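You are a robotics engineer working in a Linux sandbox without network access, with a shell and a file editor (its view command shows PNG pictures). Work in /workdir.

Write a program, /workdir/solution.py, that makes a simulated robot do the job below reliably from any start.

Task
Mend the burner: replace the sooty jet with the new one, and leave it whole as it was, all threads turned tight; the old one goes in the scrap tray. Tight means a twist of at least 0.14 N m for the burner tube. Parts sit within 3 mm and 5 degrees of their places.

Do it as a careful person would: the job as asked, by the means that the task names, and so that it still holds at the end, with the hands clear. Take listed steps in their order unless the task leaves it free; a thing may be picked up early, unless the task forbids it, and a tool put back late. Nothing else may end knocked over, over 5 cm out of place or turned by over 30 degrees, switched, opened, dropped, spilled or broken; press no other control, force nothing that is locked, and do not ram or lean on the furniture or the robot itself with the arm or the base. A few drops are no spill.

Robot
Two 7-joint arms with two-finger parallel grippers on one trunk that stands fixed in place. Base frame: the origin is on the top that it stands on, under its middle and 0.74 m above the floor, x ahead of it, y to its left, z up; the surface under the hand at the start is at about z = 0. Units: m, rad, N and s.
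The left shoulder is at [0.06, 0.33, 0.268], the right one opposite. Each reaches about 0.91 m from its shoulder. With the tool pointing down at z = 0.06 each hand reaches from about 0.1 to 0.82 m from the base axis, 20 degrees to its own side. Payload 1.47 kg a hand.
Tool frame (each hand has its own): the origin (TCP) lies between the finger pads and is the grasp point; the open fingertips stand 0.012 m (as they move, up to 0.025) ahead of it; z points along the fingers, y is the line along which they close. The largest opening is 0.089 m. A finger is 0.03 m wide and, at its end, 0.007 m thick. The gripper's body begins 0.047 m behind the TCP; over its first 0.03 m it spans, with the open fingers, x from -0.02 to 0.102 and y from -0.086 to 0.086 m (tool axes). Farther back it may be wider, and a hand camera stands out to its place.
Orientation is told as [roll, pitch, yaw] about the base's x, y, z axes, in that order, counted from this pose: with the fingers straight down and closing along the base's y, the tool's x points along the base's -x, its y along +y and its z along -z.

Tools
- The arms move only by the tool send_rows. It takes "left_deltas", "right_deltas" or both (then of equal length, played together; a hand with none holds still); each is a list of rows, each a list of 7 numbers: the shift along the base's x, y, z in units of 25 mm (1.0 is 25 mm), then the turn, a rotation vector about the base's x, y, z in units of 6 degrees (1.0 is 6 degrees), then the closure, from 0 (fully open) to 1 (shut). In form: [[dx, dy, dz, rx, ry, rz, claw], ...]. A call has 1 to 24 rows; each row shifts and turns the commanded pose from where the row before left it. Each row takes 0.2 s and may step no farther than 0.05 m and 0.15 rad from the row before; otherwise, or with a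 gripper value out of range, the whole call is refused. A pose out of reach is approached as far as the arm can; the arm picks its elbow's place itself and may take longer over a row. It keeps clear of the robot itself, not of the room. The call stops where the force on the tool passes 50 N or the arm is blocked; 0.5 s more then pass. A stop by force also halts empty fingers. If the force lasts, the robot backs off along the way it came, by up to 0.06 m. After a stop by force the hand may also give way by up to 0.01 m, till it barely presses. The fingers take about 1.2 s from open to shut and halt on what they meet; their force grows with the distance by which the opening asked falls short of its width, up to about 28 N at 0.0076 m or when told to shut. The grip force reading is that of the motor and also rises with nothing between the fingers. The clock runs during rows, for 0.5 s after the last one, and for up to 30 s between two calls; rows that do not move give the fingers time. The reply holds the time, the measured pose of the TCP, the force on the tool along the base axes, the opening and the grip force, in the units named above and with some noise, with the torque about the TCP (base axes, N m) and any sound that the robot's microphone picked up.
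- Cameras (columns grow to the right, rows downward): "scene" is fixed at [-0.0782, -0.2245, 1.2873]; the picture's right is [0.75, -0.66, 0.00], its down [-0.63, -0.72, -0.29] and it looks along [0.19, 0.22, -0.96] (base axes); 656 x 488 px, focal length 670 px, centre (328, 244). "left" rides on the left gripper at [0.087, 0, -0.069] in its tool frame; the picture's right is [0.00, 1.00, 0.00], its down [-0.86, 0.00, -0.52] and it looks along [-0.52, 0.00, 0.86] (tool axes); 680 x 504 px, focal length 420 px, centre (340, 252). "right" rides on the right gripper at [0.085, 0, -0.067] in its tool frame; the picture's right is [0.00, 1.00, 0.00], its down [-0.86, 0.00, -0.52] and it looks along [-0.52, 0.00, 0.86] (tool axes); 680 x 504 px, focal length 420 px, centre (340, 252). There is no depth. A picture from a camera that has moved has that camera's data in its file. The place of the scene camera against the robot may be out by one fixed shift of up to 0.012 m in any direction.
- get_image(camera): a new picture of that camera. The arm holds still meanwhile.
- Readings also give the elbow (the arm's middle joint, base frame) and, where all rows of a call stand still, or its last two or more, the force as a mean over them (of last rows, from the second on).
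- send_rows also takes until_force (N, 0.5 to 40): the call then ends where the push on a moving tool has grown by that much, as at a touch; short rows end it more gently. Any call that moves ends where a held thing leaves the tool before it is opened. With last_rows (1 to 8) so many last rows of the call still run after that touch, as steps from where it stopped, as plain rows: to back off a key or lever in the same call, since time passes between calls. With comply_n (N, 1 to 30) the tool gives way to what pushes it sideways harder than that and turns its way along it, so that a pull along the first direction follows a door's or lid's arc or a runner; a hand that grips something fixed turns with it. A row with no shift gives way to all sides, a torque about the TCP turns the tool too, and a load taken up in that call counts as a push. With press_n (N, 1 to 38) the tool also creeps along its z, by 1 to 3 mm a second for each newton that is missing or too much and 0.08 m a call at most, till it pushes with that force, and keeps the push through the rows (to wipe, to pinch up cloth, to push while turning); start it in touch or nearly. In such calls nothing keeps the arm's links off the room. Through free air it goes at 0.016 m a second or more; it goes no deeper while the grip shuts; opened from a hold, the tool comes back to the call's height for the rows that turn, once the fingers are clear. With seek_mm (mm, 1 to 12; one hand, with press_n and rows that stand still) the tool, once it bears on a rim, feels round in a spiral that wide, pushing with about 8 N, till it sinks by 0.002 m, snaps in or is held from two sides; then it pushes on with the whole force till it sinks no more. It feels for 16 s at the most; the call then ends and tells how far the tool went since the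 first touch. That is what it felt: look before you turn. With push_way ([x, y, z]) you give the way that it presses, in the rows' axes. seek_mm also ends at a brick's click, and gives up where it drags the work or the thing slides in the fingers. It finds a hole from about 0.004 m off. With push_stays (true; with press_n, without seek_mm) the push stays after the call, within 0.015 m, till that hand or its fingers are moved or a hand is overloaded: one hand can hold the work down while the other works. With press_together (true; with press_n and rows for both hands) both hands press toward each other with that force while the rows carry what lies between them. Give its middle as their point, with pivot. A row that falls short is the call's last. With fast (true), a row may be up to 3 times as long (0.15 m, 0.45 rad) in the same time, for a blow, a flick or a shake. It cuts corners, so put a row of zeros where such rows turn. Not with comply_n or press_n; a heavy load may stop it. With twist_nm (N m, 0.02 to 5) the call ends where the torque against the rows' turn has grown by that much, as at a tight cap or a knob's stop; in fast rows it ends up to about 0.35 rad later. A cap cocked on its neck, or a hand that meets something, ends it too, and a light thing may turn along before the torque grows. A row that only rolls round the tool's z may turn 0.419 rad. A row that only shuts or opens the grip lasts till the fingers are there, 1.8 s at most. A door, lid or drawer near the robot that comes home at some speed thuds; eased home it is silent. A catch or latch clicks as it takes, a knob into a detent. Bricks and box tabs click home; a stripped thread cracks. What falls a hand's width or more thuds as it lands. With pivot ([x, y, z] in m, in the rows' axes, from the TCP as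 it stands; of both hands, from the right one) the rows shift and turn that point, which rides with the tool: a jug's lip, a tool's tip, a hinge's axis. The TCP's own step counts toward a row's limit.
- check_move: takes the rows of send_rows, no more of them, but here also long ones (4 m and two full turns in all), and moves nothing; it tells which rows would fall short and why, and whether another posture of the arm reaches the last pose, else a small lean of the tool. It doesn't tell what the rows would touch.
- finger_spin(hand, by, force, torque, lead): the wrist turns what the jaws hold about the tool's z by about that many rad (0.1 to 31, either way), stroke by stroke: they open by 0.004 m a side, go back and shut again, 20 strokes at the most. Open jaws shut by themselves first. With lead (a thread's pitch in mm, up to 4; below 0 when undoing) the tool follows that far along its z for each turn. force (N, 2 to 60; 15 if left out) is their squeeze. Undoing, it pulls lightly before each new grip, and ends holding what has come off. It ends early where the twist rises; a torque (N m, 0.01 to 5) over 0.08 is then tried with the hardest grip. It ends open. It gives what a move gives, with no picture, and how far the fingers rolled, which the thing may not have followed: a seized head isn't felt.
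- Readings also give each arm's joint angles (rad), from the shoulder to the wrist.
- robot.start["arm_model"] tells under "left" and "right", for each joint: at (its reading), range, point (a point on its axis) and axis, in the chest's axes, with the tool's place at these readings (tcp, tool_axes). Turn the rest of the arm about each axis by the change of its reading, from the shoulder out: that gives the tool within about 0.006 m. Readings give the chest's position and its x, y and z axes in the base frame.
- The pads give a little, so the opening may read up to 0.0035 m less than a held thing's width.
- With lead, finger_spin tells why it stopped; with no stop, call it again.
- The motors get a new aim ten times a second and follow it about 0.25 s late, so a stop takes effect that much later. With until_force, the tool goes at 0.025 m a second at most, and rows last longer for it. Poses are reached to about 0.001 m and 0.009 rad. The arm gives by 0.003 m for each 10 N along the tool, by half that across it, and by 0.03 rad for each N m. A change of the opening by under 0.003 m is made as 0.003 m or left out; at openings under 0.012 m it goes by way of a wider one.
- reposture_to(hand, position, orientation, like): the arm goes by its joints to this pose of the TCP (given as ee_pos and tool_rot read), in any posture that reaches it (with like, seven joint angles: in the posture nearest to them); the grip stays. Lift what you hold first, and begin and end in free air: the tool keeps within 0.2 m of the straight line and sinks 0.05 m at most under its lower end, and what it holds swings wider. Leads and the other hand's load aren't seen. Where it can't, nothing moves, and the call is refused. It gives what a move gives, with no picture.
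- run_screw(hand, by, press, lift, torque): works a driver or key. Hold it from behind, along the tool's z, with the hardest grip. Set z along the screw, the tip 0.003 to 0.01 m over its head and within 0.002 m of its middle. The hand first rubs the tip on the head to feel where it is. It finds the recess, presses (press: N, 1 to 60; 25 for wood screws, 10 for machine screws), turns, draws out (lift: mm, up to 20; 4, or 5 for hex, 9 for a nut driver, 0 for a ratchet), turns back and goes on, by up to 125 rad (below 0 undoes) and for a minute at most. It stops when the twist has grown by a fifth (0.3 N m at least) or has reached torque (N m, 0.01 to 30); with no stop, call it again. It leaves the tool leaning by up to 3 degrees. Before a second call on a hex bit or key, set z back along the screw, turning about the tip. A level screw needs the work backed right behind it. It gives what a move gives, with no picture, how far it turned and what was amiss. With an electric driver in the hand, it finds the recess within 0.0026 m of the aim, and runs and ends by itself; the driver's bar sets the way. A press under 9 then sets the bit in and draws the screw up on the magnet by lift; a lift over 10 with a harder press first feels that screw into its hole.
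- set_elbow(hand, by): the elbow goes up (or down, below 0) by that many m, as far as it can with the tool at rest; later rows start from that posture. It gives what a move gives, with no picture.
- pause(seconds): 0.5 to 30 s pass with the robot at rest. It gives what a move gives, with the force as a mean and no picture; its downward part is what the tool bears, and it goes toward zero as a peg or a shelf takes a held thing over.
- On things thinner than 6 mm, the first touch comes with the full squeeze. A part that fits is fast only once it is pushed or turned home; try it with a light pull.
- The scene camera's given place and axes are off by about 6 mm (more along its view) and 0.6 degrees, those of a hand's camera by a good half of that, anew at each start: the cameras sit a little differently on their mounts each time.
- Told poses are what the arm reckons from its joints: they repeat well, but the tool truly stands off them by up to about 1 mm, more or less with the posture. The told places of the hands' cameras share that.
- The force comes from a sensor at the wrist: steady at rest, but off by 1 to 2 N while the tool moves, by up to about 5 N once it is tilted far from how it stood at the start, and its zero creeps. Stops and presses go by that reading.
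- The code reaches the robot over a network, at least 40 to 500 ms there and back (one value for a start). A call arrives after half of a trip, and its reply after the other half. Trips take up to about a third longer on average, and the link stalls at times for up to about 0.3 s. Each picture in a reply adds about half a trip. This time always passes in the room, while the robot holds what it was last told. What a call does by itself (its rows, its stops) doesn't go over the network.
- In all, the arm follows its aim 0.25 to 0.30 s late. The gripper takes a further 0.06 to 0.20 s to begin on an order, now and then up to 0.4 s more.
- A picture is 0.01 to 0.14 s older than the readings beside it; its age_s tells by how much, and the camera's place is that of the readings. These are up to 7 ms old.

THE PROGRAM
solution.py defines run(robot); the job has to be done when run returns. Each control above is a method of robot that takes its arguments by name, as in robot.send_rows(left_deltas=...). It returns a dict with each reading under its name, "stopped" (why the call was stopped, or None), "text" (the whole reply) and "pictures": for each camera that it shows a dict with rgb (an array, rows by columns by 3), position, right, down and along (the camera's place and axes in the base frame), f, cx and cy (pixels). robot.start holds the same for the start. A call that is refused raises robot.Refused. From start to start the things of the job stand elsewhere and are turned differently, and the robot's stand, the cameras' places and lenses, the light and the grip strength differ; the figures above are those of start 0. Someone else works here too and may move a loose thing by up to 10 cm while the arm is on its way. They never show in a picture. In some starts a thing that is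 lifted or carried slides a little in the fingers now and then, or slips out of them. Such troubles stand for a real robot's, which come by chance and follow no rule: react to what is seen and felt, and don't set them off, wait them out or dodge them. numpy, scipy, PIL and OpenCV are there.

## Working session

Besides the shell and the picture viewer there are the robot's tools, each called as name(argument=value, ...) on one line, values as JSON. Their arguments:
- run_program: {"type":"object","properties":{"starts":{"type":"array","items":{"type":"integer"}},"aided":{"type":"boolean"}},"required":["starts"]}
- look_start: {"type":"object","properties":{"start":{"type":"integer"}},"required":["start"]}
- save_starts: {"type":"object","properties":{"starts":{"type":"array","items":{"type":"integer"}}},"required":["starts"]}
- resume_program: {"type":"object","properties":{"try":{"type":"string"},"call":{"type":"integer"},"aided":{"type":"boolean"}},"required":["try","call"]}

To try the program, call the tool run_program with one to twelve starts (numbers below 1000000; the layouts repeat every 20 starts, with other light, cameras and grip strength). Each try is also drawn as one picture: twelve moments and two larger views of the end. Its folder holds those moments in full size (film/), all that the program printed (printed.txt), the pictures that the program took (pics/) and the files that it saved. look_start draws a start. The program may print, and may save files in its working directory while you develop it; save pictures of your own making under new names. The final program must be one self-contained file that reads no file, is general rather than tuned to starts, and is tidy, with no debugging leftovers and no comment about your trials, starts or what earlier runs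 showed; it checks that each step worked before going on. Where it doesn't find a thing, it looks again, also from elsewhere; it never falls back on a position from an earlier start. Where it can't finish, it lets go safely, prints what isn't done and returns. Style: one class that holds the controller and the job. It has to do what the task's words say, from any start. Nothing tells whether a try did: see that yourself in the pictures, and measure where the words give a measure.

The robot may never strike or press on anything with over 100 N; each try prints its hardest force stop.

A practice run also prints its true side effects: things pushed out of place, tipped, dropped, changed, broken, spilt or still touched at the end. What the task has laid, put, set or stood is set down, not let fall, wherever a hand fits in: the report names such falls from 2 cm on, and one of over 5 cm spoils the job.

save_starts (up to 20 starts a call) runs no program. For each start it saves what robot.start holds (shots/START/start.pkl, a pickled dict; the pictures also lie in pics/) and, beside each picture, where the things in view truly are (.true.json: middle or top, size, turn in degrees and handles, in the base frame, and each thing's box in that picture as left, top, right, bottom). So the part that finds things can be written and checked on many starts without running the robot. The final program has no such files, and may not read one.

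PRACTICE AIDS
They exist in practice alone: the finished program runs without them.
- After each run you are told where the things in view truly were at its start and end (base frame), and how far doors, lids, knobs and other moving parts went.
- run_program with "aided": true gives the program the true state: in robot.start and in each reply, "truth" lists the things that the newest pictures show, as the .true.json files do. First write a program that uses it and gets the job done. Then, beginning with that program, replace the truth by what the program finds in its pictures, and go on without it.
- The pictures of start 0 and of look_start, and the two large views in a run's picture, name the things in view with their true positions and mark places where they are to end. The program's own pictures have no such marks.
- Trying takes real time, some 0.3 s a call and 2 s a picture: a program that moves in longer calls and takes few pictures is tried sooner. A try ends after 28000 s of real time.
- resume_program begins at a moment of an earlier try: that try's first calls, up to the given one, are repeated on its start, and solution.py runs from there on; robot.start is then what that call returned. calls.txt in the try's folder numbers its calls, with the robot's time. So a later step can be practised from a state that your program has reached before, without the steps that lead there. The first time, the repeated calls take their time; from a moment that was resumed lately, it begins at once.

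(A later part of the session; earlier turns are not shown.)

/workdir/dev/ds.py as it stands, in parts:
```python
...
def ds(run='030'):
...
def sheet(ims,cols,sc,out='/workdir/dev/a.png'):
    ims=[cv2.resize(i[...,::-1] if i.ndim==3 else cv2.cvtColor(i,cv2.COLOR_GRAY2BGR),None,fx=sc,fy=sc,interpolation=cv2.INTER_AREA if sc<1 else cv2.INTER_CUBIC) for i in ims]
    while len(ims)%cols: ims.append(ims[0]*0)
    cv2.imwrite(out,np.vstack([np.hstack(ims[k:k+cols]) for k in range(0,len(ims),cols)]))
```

```bash
cd /workdir; cat dev/lib.py; echo ------; cat dev/d1.py; echo ------; cat dev/ds.py; echo -----; cat dev/vt.py
```

```text
import numpy as np, cv2, json
from scipy.spatial.transform import Rotation as Rot
np.set_printoptions(suppress=True,precision=4,linewidth=200)
DOWN = np.diag([-1.0, 1.0, -1.0]); Z=np.array([0,0,1.])
def ori(yaw=0., pitch=0., roll=0.):
    return Rot.from_euler('xyz', [roll, pitch, yaw], degrees=True).as_matrix() @ DOWN
class X:
    def __init__(s, robot):
        s.r = robot; s.last = robot.start
        if 'right_ee_pos' not in s.last: s.last=robot.pause(seconds=0.5)
        s.claw = {h: (1-s.last[h+'_opening']/0.0888 if s.last[h+'_grip_force']<5 else 1.0) for h in ('left','right')}
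        s.cp={}; s.cR={}; s.quiet=False
        for h in s.claw: s.sync(h); s.claw[h]=float(np.clip(s.claw[h],0,1))
    def sync(s,h): s.cp[h]=s.pos(h); s.cR[h]=s.rot(h)
    def pos(s,h): return np.array(s.last[h+'_ee_pos'])
    def rot(s,h): return Rot.from_euler('xyz', s.last[h+'_tool_rot']).as_matrix() @ DOWN
    def show(s,tag,h):
        l=s.last
        extra=[x for x in l['text'].split('\n') if not x.startswith(('left_','right_','time_s','chest','right joints','left joints'))]
        if not s.quiet or extra:
            print(f"[{tag}] t={l['time_s']} {h[0]} p={np.array(l[h+'_ee_pos'])*1000} r={np.degrees(l[h+'_tool_rot']).round(1)} F={l[h+'_wrist_force']} T={l[h+'_ft_torque']} op={l[h+'_opening']*1000:.1f} gf={l[h+'_grip_force']}", ' | '.join(extra)[:200])
    def call(s,name,h,**k):
        s.last=getattr(s.r,name)(**k); s.show(name,h)
        if name!='pause': s.sync(h)
        return s.last
    def rows(s,h,rows,**k):
        for i in range(0,len(rows),24):
            part=[list(map(float,r)) for r in rows[i:i+24]]
            s.last=s.r.send_rows(**{h+'_deltas':part},**k)
            s.show('rows',h)
            for r in part:
                s.cp[h]=s.cp[h]+np.array(r[:3])*0.025; s.cR[h]=Rot.from_rotvec(np.radians(r[3:6])*6).as_matrix()@s.cR[h]
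            if s.last['stopped'] or 'press_n' in k or 'comply_n' in k or 'pivot' in k: s.sync(h)
            if s.last['stopped']: break
        return s.last
    def plan(s,h,p=None,R=None,step=0.03,astep=0.12,n=None):
        p0,R0=s.cp[h],s.cR[h]
        d=np.zeros(3) if p is None else np.array(p)-p0
        w=np.zeros(3) if R is None else Rot.from_matrix(R@R0.T).as_rotvec()
        n=n or int(max(1,np.ceil(np.linalg.norm(d)/step),np.ceil(np.linalg.norm(w)/astep)))
        return [[*(d/n/0.025),*(np.degrees(w)/n/6),s.claw[h]]]*n
    def move(s,h,p=None,R=None,step=0.03,astep=0.12,n=None,**k):
        return s.rows(h,s.plan(h,p,R,step,astep,n),**k)
    def by(s,h,d,**k): return s.move(h,s.cp[h]+np.array(d),**k)
    def turn(s,h,deg,dz=0.,rate=20,**k):
        n=int(np.ceil(abs(deg)/rate)); ax=-s.cR[h][:,2]
        return s.rows(h,[[*(ax*dz/n/0.025),*(ax*deg/n/6),s.claw[h]]]*n,**k)
    def grip(s,h,opening):
        s.claw[h]=float(np.clip(1-opening/0.0888,0,1))
        return s.rows(h,[[0,0,0,0,0,0,s.claw[h]]])
    def pic(s,c):
        s.shot=s.r.get_image(camera=c)
        if 'truth' in s.shot: s.last['truth']=s.shot['truth']
        return s.shot['pictures'][c]
    def tell(s,*names):
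        print('    TRUE',' ; '.join(f"{n} {t['centre']} yaw {t['yaw']} tilt {t['tilt']}" if t else n+' ?' for n in names for t in [s.truth(n)]))
    def truth(s,name=None):
        for x in s.last.get('truth',[]):
            if x['name']==name and 'centre' in x: return x
def frame(az,elev,cam_up):
    a,e=np.radians([az,elev]); u=np.array([np.cos(a),np.sin(a),0])
    z=-(u*np.cos(e)+Z*np.sin(e)); x=(-u*np.sin(e)+Z*np.cos(e))*(1 if cam_up else -1)
    return np.column_stack([x,np.cross(z,x),z])
from scipy.optimize import minimize
def U(az): return np.array([np.cos(np.radians(az)),np.sin(np.radians(az)),0])
def proj(c,P):
    d=np.asarray(P)-c['position']; z=d@np.asarray(c['along']); return np.stack([c['cx']+c['f']*(d@np.asarray(c['right']))/z,c['cy']+c['f']*(d@np.asarray(c['down']))/z],-1)
def ray(c,u,v): return np.asarray(c['along'])+(u-c['cx'])/c['f']*np.asarray(c['right'])+(v-c['cy'])/c['f']*np.asarray(c['down'])
def onz(c,u,v,z): r=ray(c,u,v); return c['position']+r*(z-c['position'][2])/r[2]
def lathe(prof,n=24):
    t=np.arange(n)*2*np.pi/n
    return np.vstack([np.c_[r*np.cos(t),r*np.sin(t),0*t+z] for r,z in prof])
def jetmodel(a=0.010,b=0.022,rs=0.0038,rc=0.0055,rt=0.002):
    return [lathe([(rs-.0011,0),(rs,0.0015),(rs,a)]),lathe([(0.00693,a),(0.00693,b)],6),lathe([(rc,b),(rt,0.030)])]
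def brass(rgb):
    f=cv2.GaussianBlur(rgb.astype(np.float32),(0,0),0.7)
    g=np.median(f.reshape(-1,3)[::7],0); f=f/g*g.mean()
    r,g,b=f[...,0],f[...,1],f[...,2]
    s=(r-b)/(r+8); hue=(g-b)/(r-b+1e-3)
    return np.clip((s-0.15)/0.3,0,1)*((hue>0.35)&(hue<1.05))
def lying(x,y,az):
    u=U(az); return np.column_stack([np.cross(Z,u),Z,u]), np.array([x,y,0.006])-u*0.015
def silcost(c,M,pieces,R,t,box):
    u0,v0,u1,v1=box; K=3
    S=np.zeros(((v1-v0)*K,(u1-u0)*K),np.uint8)
    for P in pieces:
        q=((proj(c,P@R.T+t)-[u0,v0]+.5)*K-.5)*16
        cv2.fillConvexPoly(S,cv2.convexHull(q.astype(np.int32)),255,cv2.LINE_8,4)
    S=cv2.resize(S,(u1-u0,v1-v0),interpolation=cv2.INTER_AREA)/255
    m=M[v0:v1,u0:u1]
    return ((S-m)**2).sum()/(S.sum()+1)
def fitjet(c,P,pieces=None):
    pieces=pieces or jetmodel(); M=brass(c['rgb']); u,v=proj(c,P); w=0.026*c['f']/((P-c['position'])@np.asarray(c['along']))
    box=(max(0,int(u-w)),max(0,int(v-w)),min(M.shape[1],int(u+w)),min(M.shape[0],int(v+w)))
    m=M[box[1]:box[3],box[0]:box[2]]; vv,uu=np.nonzero(m>.5); P=onz(c,uu.mean()+box[0],vv.mean()+box[1],0.006)
    f=lambda p:silcost(c,M,pieces,*lying(p[0]/1e3,p[1]/1e3,p[2]*4),box)
    azs=sorted(range(0,180,15),key=lambda a:f([P[0]*1e3,P[1]*1e3,a/4]))
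    out=[]
    for az in (azs[0],azs[0]+180):
        p=np.array([P[0]*1e3,P[1]*1e3,az/4]); r=minimize(f,p,method='Nelder-Mead',options=dict(initial_simplex=np.vstack([p,p+np.eye(3)*1.5]),xatol=.03,fatol=1e-4))
        out.append((r.fun,r.x*[1e-3,1e-3,4]))
    out.sort(key=lambda o:o[0]); return out[0][1],out[0][0],out[1][0]
------
import pickle
def wrap(a): return (a+180)%360-180
BASE={'left':np.array([0.06,0.33]),'right':np.array([0.06,-0.33])}
def radial(h,p): d=np.array(p[:2])-BASE[h]; return np.degrees(np.arctan2(d[1],d[0]))
def go(x,h,p,yaw,tilt=0):
    R0=x.cR[h]; p0=x.cp[h]; y0=np.degrees(np.arctan2(-R0[0,1],R0[1,1])); t0=np.degrees(np.arcsin(R0[2,0]))
    q7=np.degrees(x.last[h+'_joint angles'][6])*(1 if h=='left' else -1)
    rho0=q7+wrap(y0-radial(h,p0)-180-q7); rho1=wrap(yaw-radial(h,p)-180)
    dy=rho1-rho0+wrap(radial(h,p)-radial(h,p0))
    n=int(np.ceil(max(np.linalg.norm(p-p0)/0.04,np.hypot(dy,tilt-t0)/8,1)))
    rows=[]; R=R0
    for k in range(1,n+1):
        Rk=ori(y0+dy*k/n,t0+(tilt-t0)*k/n); rows.append([*((p-p0)/n/0.025),*(np.degrees(Rot.from_matrix(Rk@R.T).as_rotvec())/6),x.claw[h]]); R=Rk
    x.rows(h,rows)
def run(robot):
    x=X(robot); x.quiet=True; h='right'; data=[]
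    def snap(tag):
        c=dict(x.pic(h)); c['rgb']=cv2.imencode('.png',c['rgb'])[1]; data.append(dict(tag=tag,cam=c,truth=x.last['truth'],pos=x.pos(h),rot=x.rot(h),opening=x.last['right_opening']))
    B=np.array(x.truth('bench burner')['centre'])*[1,1,0]
    for g in ('left','right'): x.move(g,x.cp[g]*[1,1,0]+0.36*Z)
    go(x,'left',np.array([0.25,0.58,0.33]),-127)
    for p,yaw in [((0.28,-0.10,0.33),-20),((0.33,0.08,0.33),-20),((0.28,0.25,0.33),-20),((0.17,0.12,0.33),-110),((0.2,-0.05,0.33),-110)]:
        go(x,h,np.array(p),yaw,20); snap('survey')
    r=radial(h,B)
    for rho,z in ((135,0.2),(45,0.27),(-45,0.2),(-135,0.27)):
        go(x,h,B+z*Z,r+180+rho); snap('cal')
    go(x,h,B+0.2*Z,180); x.move(h,B+0.135*Z); x.grip(h,0); snap('held'); x.move(h,B+0.235*Z); snap('held')
    J=np.array(x.truth('new jet')['centre'])*[1,1,0] if x.truth('new jet') else B*0
    T=[np.array(t['centre'])*[1,1,0] for d in data for t in d['truth'] if t['name'] in('new jet','scrap tray') and 'centre' in t]
    S=max([B+[-0.13,0.02,0],B+[0.03,-0.15,0],B+[0.03,0.14,0]],key=lambda s:min(np.linalg.norm(s-t) for t in T))
    x.move(h,S+0.235*Z); x.move(h,S+0.1*Z); x.move(h,S+0.07*Z,step=0.003,until_force=3); x.grip(h,0.08); x.move(h,S+0.15*Z); snap('parked'); x.move(h,S+0.2*Z)
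    go(x,h,B+0.2*Z,-90); snap('tube'); go(x,h,B+0.17*Z,0); snap('tube')
    pickle.dump(data,open('data.pkl','wb'))
------
import pickle,glob,cv2,numpy as np
def ds(run='030'):
    out={}
    for f in sorted(glob.glob(f'/workdir/runs/{run}_start*/**/data.pkl',recursive=True)):
        D=pickle.load(open(f,'rb'))
        for d in D:
            c=d['cam']; c['rgb']=cv2.imdecode(c['rgb'],1)
            for k in ('position','right','down','along'): c[k]=np.array(c[k],float)
            d['T']={t['name']:t for t in d['truth'] if 'centre' in t}
        out[int(f.split('_start')[1].split('/')[0])]=D
    return out
def sheet(ims,cols,sc,out='/workdir/dev/a.png'):
    ims=[cv2.resize(i[...,::-1] if i.ndim==3 else cv2.cvtColor(i,cv2.COLOR_GRAY2BGR),None,fx=sc,fy=sc,interpolation=cv2.INTER_AREA if sc<1 else cv2.INTER_CUBIC) for i in ims]
    while len(ims)%cols: ims.append(ims[0]*0)
    cv2.imwrite(out,np.vstack([np.hstack(ims[k:k+cols]) for k in range(0,len(ims),cols)]))
-----
import sys; sys.path.insert(0,'/workdir/dev')
from ds import *
for f in ('a_geom','b_vis'): exec(open(f'/workdir/src/{f}.py').read())
np.set_printoptions(suppress=True,precision=2,linewidth=200)
def box(x0,x1,y0,y1,z0,z1): return np.array(list(itertools.product((x0,x1),(y0,y1),(z0,z1))))
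def fingers(d):
    w=d['opening']/2; ext=0.012+0.055*(np.sqrt(1-((w-0.0089)/0.055)**2)-0.7644)
    out=[]
    for s in (1,-1):
        out+=[box(-.017,.017,s*(w-.002),s*(w+.01),ext-.02,ext+.002),box(-.017,.017,s*(w-.002),s*(w+.018),ext-.05,ext-.013),box(-.02,.02,s*(w-.002),s*(w+.04),-.06,ext-.036)]
    return [b@d['rot'].T+d['pos'] for b in out]
def V(d): return make_view(d['cam'],fingers(d))
def draw(view,pieces,half=None,sc=3):
    P,N=outline(view,pieces); P=station_points(P,pieces); px=project(view,P); c=px.mean(0) if len(px) else np.array([340,252]); half=half or 110
    u0,v0=c-half; M=np.array([[sc,0,-u0*sc],[0,sc,-v0*sc]],float)
    im=cv2.warpAffine(np.clip(view['rgb']*150/np.median(view['rgb']),0,255).astype(np.uint8),M,(int(2*half*sc),)*2,flags=cv2.INTER_CUBIC)
    for q in px@M[:,:2].T+M[:,2]: cv2.circle(im,tuple(int(round(a)) for a in q),1,(0,255,0),-1)
    return im
def stack(B,names):
    Z={'burner':0.038,'shield':0.109,'tube':0.104}
    P=[]
    for n in names: P+=placed(n,np.array([B[0],B[1],Z[n],0,90]))[:2 if n=='burner' and len(names)>1 and names[1]=='shield' else 3]
    return P
def calibrate(views,B,names=('burner','shield')):
    def model(v):
        for w in views: correct_view(w,v[2:])
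        return stack(v,names)
    # first guess of the mount from per-view shifts
    sh=np.array([best_shift([w],stack(B,names),0.014,0.001)[0] for w in views])
    A=np.vstack([np.c_[np.eye(2),-w['told axes'].T[:2,:]] for w in views]); 
    s=np.linalg.lstsq(np.vstack([A,np.c_[np.zeros((3,2)),np.eye(3)*0.3]]),np.r_[sh[:,:2].ravel(),0,0,0],rcond=None)[0]
    v,q=fit(views,model,np.r_[B[:2]+s[:2],s[2:]*1000,0,0,0],[.005,.005,4,4,4,6,6,6],reaches=(8,6,4,3,2,2))
    model(v); return v,q
```

View /workdir/start0/pics/000_scene.png

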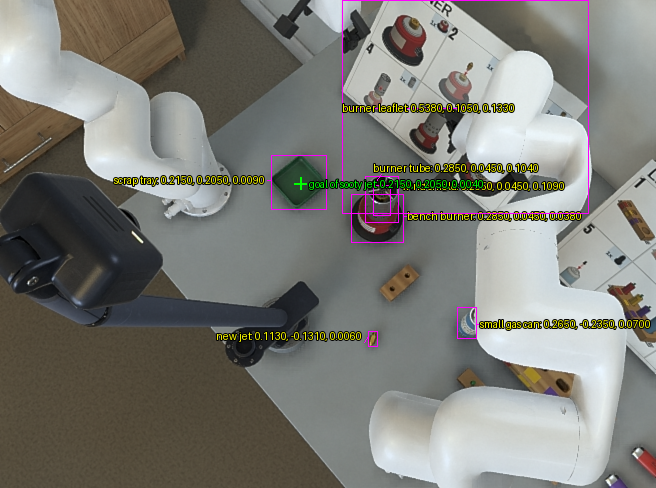

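```bash
cd /workdir; cat dev/e13.py; echo -----; cat dev/e14.py; echo ----; cat dev/e15.py; ls shots; ls pics | head; cat shots/0/pics/*scene.true.json | head -100
```

```text
def run(robot):
    x=X(robot); x.quiet=True
    B=np.array([0.334,0.145,0]); h='right'; kw=dict(comply_n=2,press_n=10)
    def tell(tag):
        x.pic(h); l=x.last; print(tag,np.degrees(l['right_tool_rot']).round(1)[2],l['right_wrist_force'],l['right_ft_torque'][2],[(t['centre'][2],t['yaw']) for t in (x.truth('bench burner'),x.truth('burner tube')) if t])
    for i in range(12):
        x.turn(h,-5,**kw); tell('more')
-----
def run(robot):
    x=X(robot); x.quiet=True
    B=np.array([0.334,0.145,0]); h,g='right','left'
    S=np.array([0.21,0.16,0])
    x.move(h,S+0.19*Z); x.move(h,S+0.085*Z); x.move(h,S+0.07*Z,step=0.003,until_force=3); x.grip(h,0.05); x.move(h,S+0.2*Z); x.grip(h,0.024)
    x.move(h,B+0.18*Z,ori(-90)); x.turn(h,-180)
    x.move(g,[0.30,0.33,0.25],ori(-90))
    R=frame(90,48,False); tcp=lambda C:C-R@np.array([0.015,0,0.017]); C=B+[0,0.008,0.040]
    x.move(g,tcp(C+[0,0.05,0.06]),R); x.move(g,tcp(C+[0,0.015,0.018]),R); x.move(g,tcp(C),R,step=0.005,until_force=4); x.grip(g,0); print(x.last['left_joint angles'])
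    W=frame(-90,78,False); p=B+0.080*Z-W[:,2]*0.0245
    x.move(h,p+0.04*Z,W); x.pic(h); x.move(h,p,W,step=0.01,until_force=5); x.grip(h,0); x.by(h,[0,0,0.03],step=0.004); print(x.last['right_opening'])
    x.move(h,B+0.17*Z)
    x.grip(g,0.0888); x.by(g,-x.cR[g][:,2]*0.06); x.move(g,[0.3,0.45,0.3],ori(-90))
    T=np.array([0.265,0.305,0])
    x.move(h,T+0.17*Z,ori(-225)); x.move(h,T+0.055*Z); x.move(h,T+0.03*Z,step=0.003,until_force=3); x.grip(h,0.026); x.move(h,T+0.2*Z)
    J=np.array([0.221,-0.048,0.006]); az=150
    x.move(h,J+0.2*Z,ori(az)); R=frame(az,45,True)
    corner=J*[1,1,0]+U(az)*0.003+0.001*Z; p=corner-R@np.array([-0.015,0,0.025])
    print(robot.check_move(right_deltas=x.plan(h,p,R,n=6))['text'][:300])
    x.move(h,p+0.03*Z,R); x.pic(h); print(x.last['right_joint angles']); x.pic('scene'); x.tell('new jet','sooty jet','bench burner')
----
def run(robot):
    x=X(robot); x.quiet=True
    B=np.array([0.334,0.145,0]); h,g='right','left'
    def tell(tag):
        x.pic(h); l=x.last; print(tag,((x.pos(h)-B)*1000).round(1),l['right_wrist_force'],l['right_opening'],[(t['centre'],t['yaw'],t['tilt']) for t in (x.truth('bench burner'),x.truth('new jet')) if t])
    x.move(h,B+0.15*Z,ori(145)); tell('over')
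    x.move(h,B+0.109*Z,step=0.005,until_force=3); x.grip(h,0); tell('shut')
    for f in (8,14,18,22,26,30):
        x.rows(h,[[0,0,0,0,0,0,1]]*8,press_n=f,comply_n=2); tell('press %d'%f)
        if x.truth('new jet')['centre'][2]<0.082: break
    x.grip(h,0.026); x.sync(h); x.by(h,[0,0,0.04]); tell('up')
0
1
10
11
12
13
14
15
16
17
18
19
2
3
4
5
6
7
8
9
{"time_s": 0.0, "things": [{"name": "wind shield", "centre": [0.285, 0.045, 0.109], "size": [0.055, 0.055, 0.102], "yaw": -90.0, "tilt": 0, "foot_top_z": [0.058, 0.16], "box": [365, 176, 398, 222]}, {"name": "new jet", "centre": [0.113, -0.131, 0.006], "size": [0.012, 0.014, 0.03], "yaw": -45.0, "tilt": 90, "foot_top_z": [0.0, 0.012], "box": [368, 331, 377, 346]}, {"name": "burner tube", "centre": [0.285, 0.045, 0.104], "size": [0.032, 0.032, 0.08], "yaw": -90.0, "tilt": 0, "foot_top_z": [0.064, 0.144], "box": [373, 185, 390, 215]}, {"name": "scrap tray", "top": [0.215, 0.205, 0.004], "size": [0.078, 0.078], "yaw": -90.0}, {"name": "bench burner", "centre": [0.285, 0.045, 0.038], "size": [0.104, 0.104, 0.076], "yaw": -90.0, "tilt": 0, "foot_top_z": [0.0, 0.076], "box": [351, 194, 403, 242]}, {"name": "burner leaflet", "centre": [0.538, 0.105, 0.133], "size": [0.42, 0.193, 0.265], "yaw": -84.0, "tilt": 0, "foot_top_z": [0.0, 0.265], "box": [342, 0, 588, 213]}, {"name": "small gas can", "centre": [0.265, -0.235, 0.07], "size": [0.039, 0.039, 0.14], "yaw": -90.0, "tilt": 0, "foot_top_z": [0.0, 0.14], "box": [457, 307, 476, 338]}, {"name": "scrap tray", "centre": [0.215, 0.205, 0.009], "size": [0.085, 0.085, 0.018], "yaw": -90.0, "tilt": 0, "foot_top_z": [0.0, 0.018], "box": [271, 155, 326, 209]}]}
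```

```bash
cd /workdir; cat > /tmp/t.py <<'E'
import sys; sys.path.insert(0,'/workdir/dev')
from ds import *
D=ds('030')
d=D[104]
sheet([x['cam']['rgb'] for x in d],4,0.6)
print([x['tag'] for x in d])
E
python /tmp/t.py; cat dev/summ.py; python dev/summ.py
```

```text
['survey', 'survey', 'survey', 'survey', 'survey', 'cal', 'cal', 'cal', 'cal', 'held', 'held', 'parked', 'tube', 'tube']
import json,pickle,numpy as np,cv2
ims=[]
for s in range(20):
    t=json.load(open(f'shots/{s}/pics/000_scene.true.json'))
    d=pickle.load(open(f'shots/{s}/start.pkl','rb'))
    sc=d['pictures']['scene']
    print('==',s,'cam',sc['position'],sc['f'],sc['rgb'].shape,'L',d['left_ee_pos'],'R',d['right_ee_pos'], 'sh',d['arm_model']['left']['point'][0],d['chest position'], d['pictures']['left']['f'],d['pictures']['right']['f'])
    for x in t['things']:
        if 'centre' in x: print('   ',x['name'],x['centre'],x['size'],x['yaw'],x['tilt'],x.get('box'))
    ims.append(sc['rgb'][...,::-1])
for k in range(0,20,4):
    a=[cv2.resize(i,(656,488)) for i in ims[k:k+4]]
    cv2.imwrite(f'dev/sheet{k//4}.png',np.vstack([np.hstack(a[:2]),np.hstack(a[2:])]))
== 0 cam [-0.0782 -0.2245  1.2873] 670.4 (488, 656, 3) L [0.3676, 0.2813, 0.3156] R [0.3879, -0.0528, 0.2788] sh [0.06, 0.33, 0.0] [-0.0001, -0.0001, 0.268] 420.0 420.0
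    wind shield [0.285, 0.045, 0.109] [0.055, 0.055, 0.102] -90.0 0 [365, 176, 398, 222]
    new jet [0.113, -0.131, 0.006] [0.012, 0.014, 0.03] -45.0 90 [368, 331, 377, 346]
    burner tube [0.285, 0.045, 0.104] [0.032, 0.032, 0.08] -90.0 0 [373, 185, 390, 215]
    bench burner [0.285, 0.045, 0.038] [0.104, 0.104, 0.076] -90.0 0 [351, 194, 403, 242]
    burner leaflet [0.538, 0.105, 0.133] [0.42, 0.193, 0.265] -84.0 0 [342, 0, 588, 213]
    small gas can [0.265, -0.235, 0.07] [0.039, 0.039, 0.14] -90.0 0 [457, 307, 476, 338]
    scrap tray [0.215, 0.205, 0.009] [0.085, 0.085, 0.018] -90.0 0 [271, 155, 326, 209]
== 1 cam [-0.069  -0.2514  0.7989] 635.9 (488, 656, 3) L [0.317, 0.2304, 0.3674] R [0.4408, -0.1418, 0.2767] sh [0.06, 0.33, 0.0] [-0.0001, 0.0002, 0.2679] 420.0 420.0
    wind shield [0.335, 0.045, 0.109] [0.055, 0.055, 0.102] -90.0 0 [365, 270, 411, 346]
    new jet [0.343, -0.051, 0.006] [0.012, 0.014, 0.03] -127.0 90 [425, 384, 447, 394]
    burner tube [0.335, 0.045, 0.104] [0.032, 0.032, 0.08] -90.0 0 [375, 284, 400, 331]
    small gas can [0.315, -0.235, 0.07] [0.039, 0.039, 0.14] -90.0 0 [525, 446, 581, 488]
    burner leaflet [0.574, 0.03, 0.133] [0.42, 0.193, 0.265] -101.0 0 [365, 57, 638, 396]
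    bench burner [0.335, 0.045, 0.038] [0.104, 0.104, 0.076] -90.0 0 [346, 315, 418, 383]
    scrap tray [0.265, 0.205, 0.009] [0.085, 0.085, 0.018] -90.0 0 [236, 279, 310, 344]
    refill leaflet [0.614, -0.445, 0.133] [0.42, 0.193, 0.265] -90.0 0 [620, 349, 656, 423]
== 2 cam [-0.1973 -0.1398  0.7896] 670.4 (488, 656, 3) L [0.4295, 0.5065, 0.351] R [0.4625, 0.0084, 0.2801] sh [0.06, 0.33, 0.0] [0.0001, -0.0001, 0.2681] 420.0 420.0
    wind shield [0.235, 0.095, 0.109] [0.055, 0.055, 0.102] -90.0 0 [385, 351, 437, 436]
    new jet [0.245, 0.173, 0.006] [0.012, 0.014, 0.03] 110.0 90 [354, 395, 369, 412]
    burner tube [0.235, 0.095, 0.104] [0.032, 0.032, 0.08] -90.0 0 [399, 367, 424, 425]
    burner leaflet [0.487, 0.201, 0.133] [0.42, 0.193, 0.265] -95.0 0 [309, 99, 626, 413]
    bench burner [0.235, 0.095, 0.038] [0.104, 0.104, 0.076] -90.0 0 [364, 400, 443, 478]
== 3 cam [ 0.0181 -0.0288  0.9114] 585.8 (488, 656, 3) L [0.3945, 0.2422, 0.3116] R [0.3795, -0.0958, 0.2934] sh [0.06, 0.33, 0.0] [-0.0001, 0.0, 0.268] 420.0 420.0
    wind shield [0.285, 0.045, 0.109] [0.055, 0.055, 0.102] -90.0 0 [371, 222, 416, 280]
    new jet [0.33, -0.106, 0.006] [0.012, 0.014, 0.03] 105.0 90 [475, 293, 488, 310]
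    burner tube [0.285, 0.045, 0.104] [0.032, 0.032, 0.08] -90.0 0 [381, 234, 405, 259]
    burner leaflet [0.495, 0.092, 0.133] [0.42, 0.193, 0.265] -86.0 0 [295, 0, 599, 266]
    small gas can [0.265, -0.235, 0.07] [0.039, 0.039, 0.14] -90.0 0 [521, 360, 578, 397]
    bench burner [0.285, 0.045, 0.038] [0.104, 0.104, 0.076] -90.0 0 [353, 242, 418, 304]
    scrap tray [0.215, 0.205, 0.009] [0.085, 0.085, 0.018] -90.0 0 [244, 219, 313, 286]
    thumbtack [0.195, -0.315, 0.016] [0.009, 0.009, 0.022] -90.0 0 [560, 453, 569, 459]
    thumbtack [0.195, -0.355, 0.016] [0.009, 0.009, 0.022] -90.0 0 [585, 469, 595, 476]
    refill leaflet [0.564, -0.445, 0.133] [0.42, 0.193, 0.265] -90.0 0 [593, 208, 656, 314]
== 4 cam [ 0.0275 -0.1686  0.9862] 584.4 (488, 656, 3) L [0.388, 0.2524, 0.3113] R [0.3835, -0.0774, 0.3453] sh [0.06, 0.33, 0.0] [-0.0002, -0.0001, 0.268] 420.0 420.0
    wind shield [0.285, 0.045, 0.109] [0.055, 0.055, 0.102] -90.0 0 [338, 156, 376, 210]
    new jet [0.079, -0.051, 0.006] [0.012, 0.014, 0.03] -153.0 90 [290, 314, 305, 327]
    burner tube [0.285, 0.045, 0.104] [0.032, 0.032, 0.08] -90.0 0 [347, 167, 367, 202]
    burner leaflet [0.53, 0.017, 0.133] [0.42, 0.193, 0.265] -85.0 0 [345, 0, 623, 245]
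    small gas can [0.265, -0.235, 0.07] [0.039, 0.039, 0.14] -90.0 0 [441, 311, 482, 345]
    scrap tray [0.215, 0.205, 0.009] [0.085, 0.085, 0.018] -90.0 0 [234, 133, 296, 193]
    bench burner [0.285, 0.045, 0.038] [0.104, 0.104, 0.076] -90.0 0 [323, 179, 382, 233]
    thumbtack [0.195, -0.315, 0.016] [0.009, 0.009, 0.022] -90.0 0 [454, 395, 460, 401]
== 5 cam [ 0.0836 -0.191   0.9386] 670.4 (488, 656, 3) L [0.3546, 0.1665, 0.3229] R [0.4156, -0.2045, 0.3224] sh [0.06, 0.33, 0.0] [0.0002, 0.0, 0.268] 420.0 420.0
    wind shield [0.335, 0.045, 0.109] [0.055, 0.055, 0.102] -90.0 0 [338, 145, 383, 212]
    new jet [0.366, -0.157, 0.006] [0.012, 0.014, 0.03] 160.0 90 [461, 286, 472, 307]
    burner tube [0.335, 0.045, 0.104] [0.032, 0.032, 0.08] -90.0 0 [349, 158, 372, 184]
    small gas can [0.315, -0.235, 0.07] [0.039, 0.039, 0.14] -90.0 0 [463, 335, 514, 377]
    bench burner [0.335, 0.045, 0.038] [0.104, 0.104, 0.076] -90.0 0 [320, 173, 391, 241]
    burner leaflet [0.583, 0.115, 0.133] [0.42, 0.193, 0.265] -81.0 0 [305, 0, 656, 204]
    thumbtack [0.245, -0.315, 0.016] [0.009, 0.009, 0.022] -90.0 0 [480, 439, 488, 447]
    thumbtack [0.245, -0.355, 0.016] [0.009, 0.009, 0.022] -90.0 0 [501, 464, 510, 471]
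    scrap tray [0.21, -0.001, 0.009] [0.085, 0.085, 0.018] 19.0 0 [271, 244, 349, 321]
    refill leaflet [0.614, -0.445, 0.133] [0.42, 0.193, 0.265] -90.0 0 [582, 240, 656, 347]
== 6 cam [-0.1032 -0.0123  1.0007] 670.4 (488, 656, 3) L [0.3831, 0.5399, 0.3609] R [0.3904, 0.0304, 0.3659] sh [0.06, 0.33, 0.0] [-0.0001, -0.0001, 0.268] 420.0 420.0
    wind shield [0.335, 0.145, 0.109] [0.055, 0.055, 0.102] -90.0 0 [313, 185, 352, 248]
    new jet [0.066, 0.158, 0.006] [0.012, 0.014, 0.03] 38.0 90 [251, 394, 271, 404]
    burner tube [0.335, 0.145, 0.104] [0.032, 0.032, 0.08] -90.0 0 [323, 197, 342, 237]
    burner leaflet [0.509, 0.117, 0.133] [0.42, 0.193, 0.265] -89.0 0 [248, 0, 554, 250]
    small gas can [0.315, -0.135, 0.07] [0.039, 0.039, 0.14] -90.0 0 [483, 275, 529, 327]
    bench burner [0.335, 0.145, 0.038] [0.104, 0.104, 0.076] -90.0 0 [300, 220, 364, 277]
    scrap tray [0.265, 0.305, 0.009] [0.085, 0.085, 0.018] -90.0 0 [198, 221, 257, 282]
    thumbtack [0.245, -0.215, 0.016] [0.009, 0.009, 0.022] -90.0 0 [536, 368, 544, 375]
== 7 cam [0.0079 0.082  1.0499] 506.0 (488, 656, 3) L [0.3779, 0.5172, 0.3229] R [0.3854, 0.0694, 0.3648] sh [0.06, 0.33, 0.0] [-0.0001, 0.0, 0.2679] 420.0 420.0
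    wind shield [0.335, 0.145, 0.109] [0.055, 0.055, 0.102] -90.0 0 [342, 125, 373, 169]
    new jet [0.082, 0.141, 0.006] [0.012, 0.014, 0.03] 170.0 90 [310, 268, 321, 280]
    burner tube [0.335, 0.145, 0.104] [0.032, 0.032, 0.08] -90.0 0 [349, 134, 365, 152]
    burner leaflet [0.561, 0.114, 0.133] [0.42, 0.193, 0.265] -90.0 0 [298, 0, 531, 145]
    bench burner [0.335, 0.145, 0.038] [0.104, 0.104, 0.076] -90.0 0 [330, 143, 379, 188]
    small gas can [0.315, -0.135, 0.07] [0.039, 0.039, 0.14] -90.0 0 [466, 193, 503, 225]
    scrap tray [0.265, 0.305, 0.009] [0.085, 0.085, 0.018] -90.0 0 [248, 144, 297, 192]
== 8 cam [-0.025   0.1311  0.9409] 526.5 (488, 656, 3) L [0.3882, 0.2513, 0.2811] R [0.3827, -0.0827, 0.375] sh [0.06, 0.33, 0.0] [-0.0001, 0.0001, 0.2681] 420.0 420.0
    wind shield [0.285, 0.045, 0.109] [0.055, 0.055, 0.102] -90.0 0 [286, 193, 322, 244]
    new jet [0.239, -0.144, 0.006] [0.012, 0.014, 0.03] -164.0 90 [402, 217, 417, 227]
    burner tube [0.285, 0.045, 0.104] [0.032, 0.032, 0.08] -90.0 0 [295, 203, 313, 224]
    burner leaflet [0.567, 0.129, 0.133] [0.42, 0.193, 0.265] -86.0 0 [89, 0, 330, 218]
    scrap tray [0.215, 0.205, 0.009] [0.085, 0.085, 0.018] -90.0 0 [211, 276, 270, 335]
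    bench burner [0.285, 0.045, 0.038] [0.104, 0.104, 0.076] -90.0 0 [280, 216, 335, 266]
    small gas can [0.265, -0.235, 0.07] [0.039, 0.039, 0.14] -90.0 0 [435, 156, 470, 203]
== 9 cam [-0.112  -0.3853  0.6806] 670.4 (488, 656, 3) L [0.4139, 0.4379, 0.2961] R [0.4626, 0.0148, 0.3319] sh [0.06, 0.33, 0.0] [0.0, 0.0, 0.2679] 420.0 420.0
    wind shield [0.235, 0.145, 0.109] [0.055, 0.055, 0.102] -90.0 0 [396, 261, 447, 349]
    new jet [0.208, 0.053, 0.006] [0.012, 0.014, 0.03] -87.0 90 [419, 413, 444, 426]
    burner tube [0.235, 0.145, 0.104] [0.032, 0.032, 0.08] -90.0 0 [406, 275, 435, 337]
    burner leaflet [0.477, 0.26, 0.133] [0.42, 0.193, 0.265] -84.0 0 [392, 55, 655, 381]
    bench burner [0.235, 0.145, 0.038] [0.104, 0.104, 0.076] -90.0 0 [375, 320, 454, 394]
    refill leaflet [0.514, -0.345, 0.133] [0.42, 0.193, 0.265] -90.0 0 None
== 10 cam [-0.0418  0.3996  0.7963] 670.4 (488, 656, 3) L [0.3423, 0.1922, 0.3746] R [0.378, -0.1015, 0.3137] sh [0.06, 0.33, 0.0] [-0.0001, -0.0, 0.2678] 420.0 420.0
    wind shield [0.335, 0.095, 0.109] [0.055, 0.055, 0.102] -90.0 0 [234, 244, 284, 325]
    new jet [0.387, -0.097, 0.006] [0.012, 0.014, 0.03] -118.0 90 [325, 219, 335, 236]
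    burner tube [0.335, 0.095, 0.104] [0.032, 0.032, 0.08] -90.0 0 [246, 259, 274, 309]
    small gas can [0.315, -0.185, 0.07] [0.039, 0.039, 0.14] -90.0 0 [389, 155, 423, 230]
    burner leaflet [0.567, 0.07, 0.133] [0.42, 0.193, 0.265] -75.0 0 [68, 0, 289, 368]
    bench burner [0.335, 0.095, 0.038] [0.104, 0.104, 0.076] -90.0 0 [227, 289, 304, 364]
    thumbtack [0.245, -0.265, 0.016] [0.009, 0.009, 0.022] -90.0 0 [466, 201, 473, 210]
    thumbtack [0.245, -0.305, 0.016] [0.009, 0.009, 0.022] -90.0 0 [481, 187, 487, 196]
    scrap tray [0.208, 0.05, 0.009] [0.085, 0.085, 0.018] -112.0 0 [318, 321, 401, 399]
    thumbtack [0.245, -0.345, 0.016] [0.009, 0.009, 0.022] -90.0 0 [494, 173, 501, 182]
    refill leaflet [0.614, -0.395, 0.133] [0.42, 0.193, 0.265] -90.0 0 [232, 0, 449, 159]
== 11 cam [ 0.0372 -0.1152  0.9136] 670.4 (488, 656, 3) L [0.3595, 0.2916, 0.3497] R [0.4624, -0.018, 0.3661] sh [0.06, 0.33, 0.0] [-0.0, 0.0, 0.268] 420.0 420.0
    wind shield [0.285, 0.045, 0.109] [0.055, 0.055, 0.102] -90.0 0 [367, 239, 416, 306]
    new jet [0.19, 0.121, 0.006] [0.012, 0.014, 0.03] -23.0 90 [293, 293, 304, 315]
    burner tube [0.285, 0.045, 0.104] [0.032, 0.032, 0.08] -90.0 0 [378, 252, 404, 296]
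    burner leaflet [0.531, 0.094, 0.133] [0.42, 0.193, 0.265] -86.0 0 [334, 0, 656, 306]
    scrap tray [0.215, 0.205, 0.009] [0.085, 0.085, 0.018] -90.0 0 [234, 214, 312, 288]
    bench burner [0.285, 0.045, 0.038] [0.104, 0.104, 0.076] -90.0 0 [347, 266, 421, 335]
    small gas can [0.265, -0.235, 0.07] [0.039, 0.039, 0.14] -90.0 0 [509, 435, 569, 477]
== 12 cam [-0.0401  0.0302  0.9019] 539.8 (488, 656, 3) L [0.4061, 0.3886, 0.319] R [0.4627, 0.0079, 0.3475] sh [0.06, 0.33, 0.0] [-0.0001, -0.0, 0.2679] 420.0 420.0
    wind shield [0.335, 0.095, 0.109] [0.055, 0.055, 0.102] -90.0 0 [361, 198, 401, 255]
    new jet [0.237, 0.054, 0.006] [0.012, 0.014, 0.03] 161.0 90 [372, 301, 384, 317]
    burner tube [0.335, 0.095, 0.104] [0.032, 0.032, 0.08] -90.0 0 [370, 209, 392, 245]
    burner leaflet [0.523, 0.201, 0.133] [0.42, 0.193, 0.265] -94.0 0 [239, 0, 511, 234]
    bench burner [0.335, 0.095, 0.038] [0.104, 0.104, 0.076] -90.0 0 [346, 226, 405, 280]
    scrap tray [0.265, 0.255, 0.009] [0.085, 0.085, 0.018] -90.0 0 [246, 225, 307, 282]
    small gas can [0.315, -0.185, 0.07] [0.039, 0.039, 0.14] -90.0 0 [513, 287, 564, 332]
== 13 cam [-0.4314 -0.3575  1.045 ] 670.4 (488, 656, 3) L [0.4111, 0.4409, 0.3135] R [0.3894, 0.0439, 0.3186] sh [0.06, 0.33, 0.0] [-0.0, -0.0001, 0.2678] 420.0 420.0
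    wind shield [0.235, 0.145, 0.109] [0.055, 0.055, 0.102] -90.0 0 [340, 254, 372, 312]
    new jet [0.274, -0.005, 0.006] [0.012, 0.014, 0.03] 81.0 90 [421, 342, 436, 351]
    burner tube [0.235, 0.145, 0.104] [0.032, 0.032, 0.08] -90.0 0 [348, 264, 364, 305]
    burner leaflet [0.433, 0.249, 0.133] [0.42, 0.193, 0.265] -100.0 0 [283, 88, 484, 322]
    bench burner [0.235, 0.145, 0.038] [0.104, 0.104, 0.076] -90.0 0 [327, 292, 381, 341]
    small gas can [0.215, -0.135, 0.07] [0.039, 0.039, 0.14] -90.0 0 [458, 361, 493, 419]
    scrap tray [0.091, 0.091, 0.009] [0.085, 0.085, 0.018] 80.0 0 [295, 352, 357, 393]
== 14 cam [0.0507 0.0114 0.9708] 452.9 (488, 656, 3) L [0.3976, 0.4527, 0.3065] R [0.4619, -0.0312, 0.3284] sh [0.06, 0.33, 0.0] [-0.0001, 0.0, 0.268] 420.0 420.0
    wind shield [0.335, 0.095, 0.109] [0.055, 0.055, 0.102] -90.0 0 [343, 168, 373, 211]
    new jet [0.119, -0.002, 0.006] [0.012, 0.014, 0.03] 72.0 90 [345, 309, 358, 319]
    burner tube [0.335, 0.095, 0.104] [0.032, 0.032, 0.08] -90.0 0 [349, 177, 366, 196]
    burner leaflet [0.572, 0.075, 0.133] [0.42, 0.193, 0.265] -106.0 0 [312, 0, 535, 209]
    small gas can [0.315, -0.185, 0.07] [0.039, 0.039, 0.14] -90.0 0 [459, 250, 497, 279]
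    bench burner [0.335, 0.095, 0.038] [0.104, 0.104, 0.076] -90.0 0 [331, 185, 378, 229]
    scrap tray [0.265, 0.255, 0.009] [0.085, 0.085, 0.018] -90.0 0 [250, 177, 300, 226]
== 15 cam [-0.1296  0.6987  0.6769] 670.4 (488, 656, 3) L [0.3261, 0.4302, 0.3587] R [0.4624, 0.0097, 0.292] sh [0.06, 0.33, 0.0] [-0.0, 0.0, 0.2682] 420.0 420.0
    wind shield [0.335, 0.145, 0.109] [0.055, 0.055, 0.102] -90.0 0 [392, 213, 437, 294]
    new jet [0.299, 0.23, 0.006] [0.012, 0.014, 0.03] -76.0 90 [375, 343, 393, 358]
    burner tube [0.335, 0.145, 0.104] [0.032, 0.032, 0.08] -90.0 0 [402, 226, 427, 283]
    burner leaflet [0.579, 0.108, 0.133] [0.42, 0.193, 0.265] -92.0 0 [183, 39, 447, 310]
    bench burner [0.335, 0.145, 0.038] [0.104, 0.104, 0.076] -90.0 0 [373, 271, 445, 337]
    scrap tray [0.265, 0.305, 0.009] [0.085, 0.085, 0.018] -90.0 0 [317, 355, 406, 431]
    refill leaflet [0.614, -0.345, 0.133] [0.42, 0.193, 0.265] -90.0 0 [400, 0, 573, 190]
== 16 cam [ 0.0855 -0.0883  0.9518] 502.4 (488, 656, 3) L [0.4647, 0.4348, 0.3175] R [0.4629, -0.0105, 0.3781] sh [0.06, 0.33, 0.0] [0.0, -0.0001, 0.2682] 420.0 420.0
    wind shield [0.335, 0.145, 0.109] [0.055, 0.055, 0.102] -90.0 0 [293, 170, 325, 218]
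    new jet [0.221, -0.048, 0.006] [0.012, 0.014, 0.03] -104.0 90 [345, 313, 361, 323]
    burner tube [0.335, 0.145, 0.104] [0.032, 0.032, 0.08] -90.0 0 [301, 180, 317, 211]
    burner leaflet [0.616, 0.111, 0.133] [0.42, 0.193, 0.265] -90.0 0 [301, 0, 559, 216]
    small gas can [0.315, -0.135, 0.07] [0.039, 0.039, 0.14] -90.0 0 [409, 285, 442, 318]
    scrap tray [0.265, 0.305, 0.009] [0.085, 0.085, 0.018] -90.0 0 [200, 167, 256, 220]
    bench burner [0.335, 0.145, 0.038] [0.104, 0.104, 0.076] -90.0 0 [285, 194, 337, 240]
== 17 cam [0.0179 0.0355 0.9556] 541.7 (488, 656, 3) L [0.3521, 0.1721, 0.3451] R [0.456, -0.0782, 0.3682] sh [0.06, 0.33, 0.0] [-0.0001, -0.0, 0.268] 420.0 420.0
    wind shield [0.285, 0.045, 0.109] [0.055, 0.055, 0.102] -90.0 0 [316, 206, 351, 256]
    new jet [0.229, -0.159, 0.006] [0.012, 0.014, 0.03] -23.0 90 [437, 281, 452, 294]
    burner tube [0.285, 0.045, 0.104] [0.032, 0.032, 0.08] -90.0 0 [324, 216, 342, 238]
    burner leaflet [0.497, 0.166, 0.133] [0.42, 0.193, 0.265] -93.0 0 [147, 22, 406, 199]
    bench burner [0.285, 0.045, 0.038] [0.104, 0.104, 0.076] -90.0 0 [304, 226, 361, 277]
    scrap tray [0.215, 0.205, 0.009] [0.085, 0.085, 0.018] -90.0 0 [213, 253, 266, 304]
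    small gas can [0.265, -0.235, 0.07] [0.039, 0.039, 0.14] -90.0 0 [476, 244, 519, 283]
== 18 cam [-0.0778 -0.0967  0.9041] 670.4 (488, 656, 3) L [0.3712, 0.2764, 0.3078] R [0.3906, -0.0295, 0.2883] sh [0.06, 0.33, 0.0] [0.0, 0.0001, 0.268] 420.0 420.0
    wind shield [0.285, 0.045, 0.109] [0.055, 0.055, 0.102] -90.0 0 [356, 269, 402, 339]
    new jet [0.369, 0.012, 0.006] [0.012, 0.014, 0.03] -11.0 90 [412, 292, 427, 310]
    burner tube [0.285, 0.045, 0.104] [0.032, 0.032, 0.08] -90.0 0 [367, 283, 390, 327]
    burner leaflet [0.504, 0.003, 0.133] [0.42, 0.193, 0.265] -91.0 0 [319, 41, 656, 352]
    bench burner [0.285, 0.045, 0.038] [0.104, 0.104, 0.076] -90.0 0 [337, 299, 409, 371]
    small gas can [0.265, -0.235, 0.07] [0.039, 0.039, 0.14] -90.0 0 [535, 409, 595, 464]
    scrap tray [0.215, 0.205, 0.009] [0.085, 0.085, 0.018] -90.0 0 [216, 285, 292, 357]
== 19 cam [ 0.0418 -0.0631  0.9522] 670.4 (488, 656, 3) L [0.3788, 0.2657, 0.2919] R [0.4447, -0.1294, 0.2778] sh [0.06, 0.33, 0.0] [-0.0001, 0.0001, 0.2679] 420.0 420.0
    wind shield [0.285, 0.045, 0.109] [0.055, 0.055, 0.102] -90.0 0 [370, 194, 420, 256]
    new jet [0.331, -0.112, 0.006] [0.012, 0.014, 0.03] -135.0 90 [480, 292, 502, 303]
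    burner tube [0.285, 0.045, 0.104] [0.032, 0.032, 0.08] -90.0 0 [381, 207, 408, 236]
    small gas can [0.265, -0.235, 0.07] [0.039, 0.039, 0.14] -90.0 0 [514, 373, 572, 408]
    burner leaflet [0.566, 0.137, 0.133] [0.42, 0.193, 0.265] -89.0 0 [324, 0, 656, 211]
    scrap tray [0.215, 0.205, 0.009] [0.085, 0.085, 0.018] -90.0 0 [236, 169, 313, 244]
    bench burner [0.285, 0.045, 0.038] [0.104, 0.104, 0.076] -90.0 0 [351, 214, 424, 283]
    refill leaflet [0.564, -0.445, 0.133] [0.42, 0.193, 0.265] -90.0 0 [619, 245, 656, 319]
    thumbtack [0.195, -0.315, 0.016] [0.009, 0.009, 0.022] -90.0 0 [541, 472, 550, 480]
```

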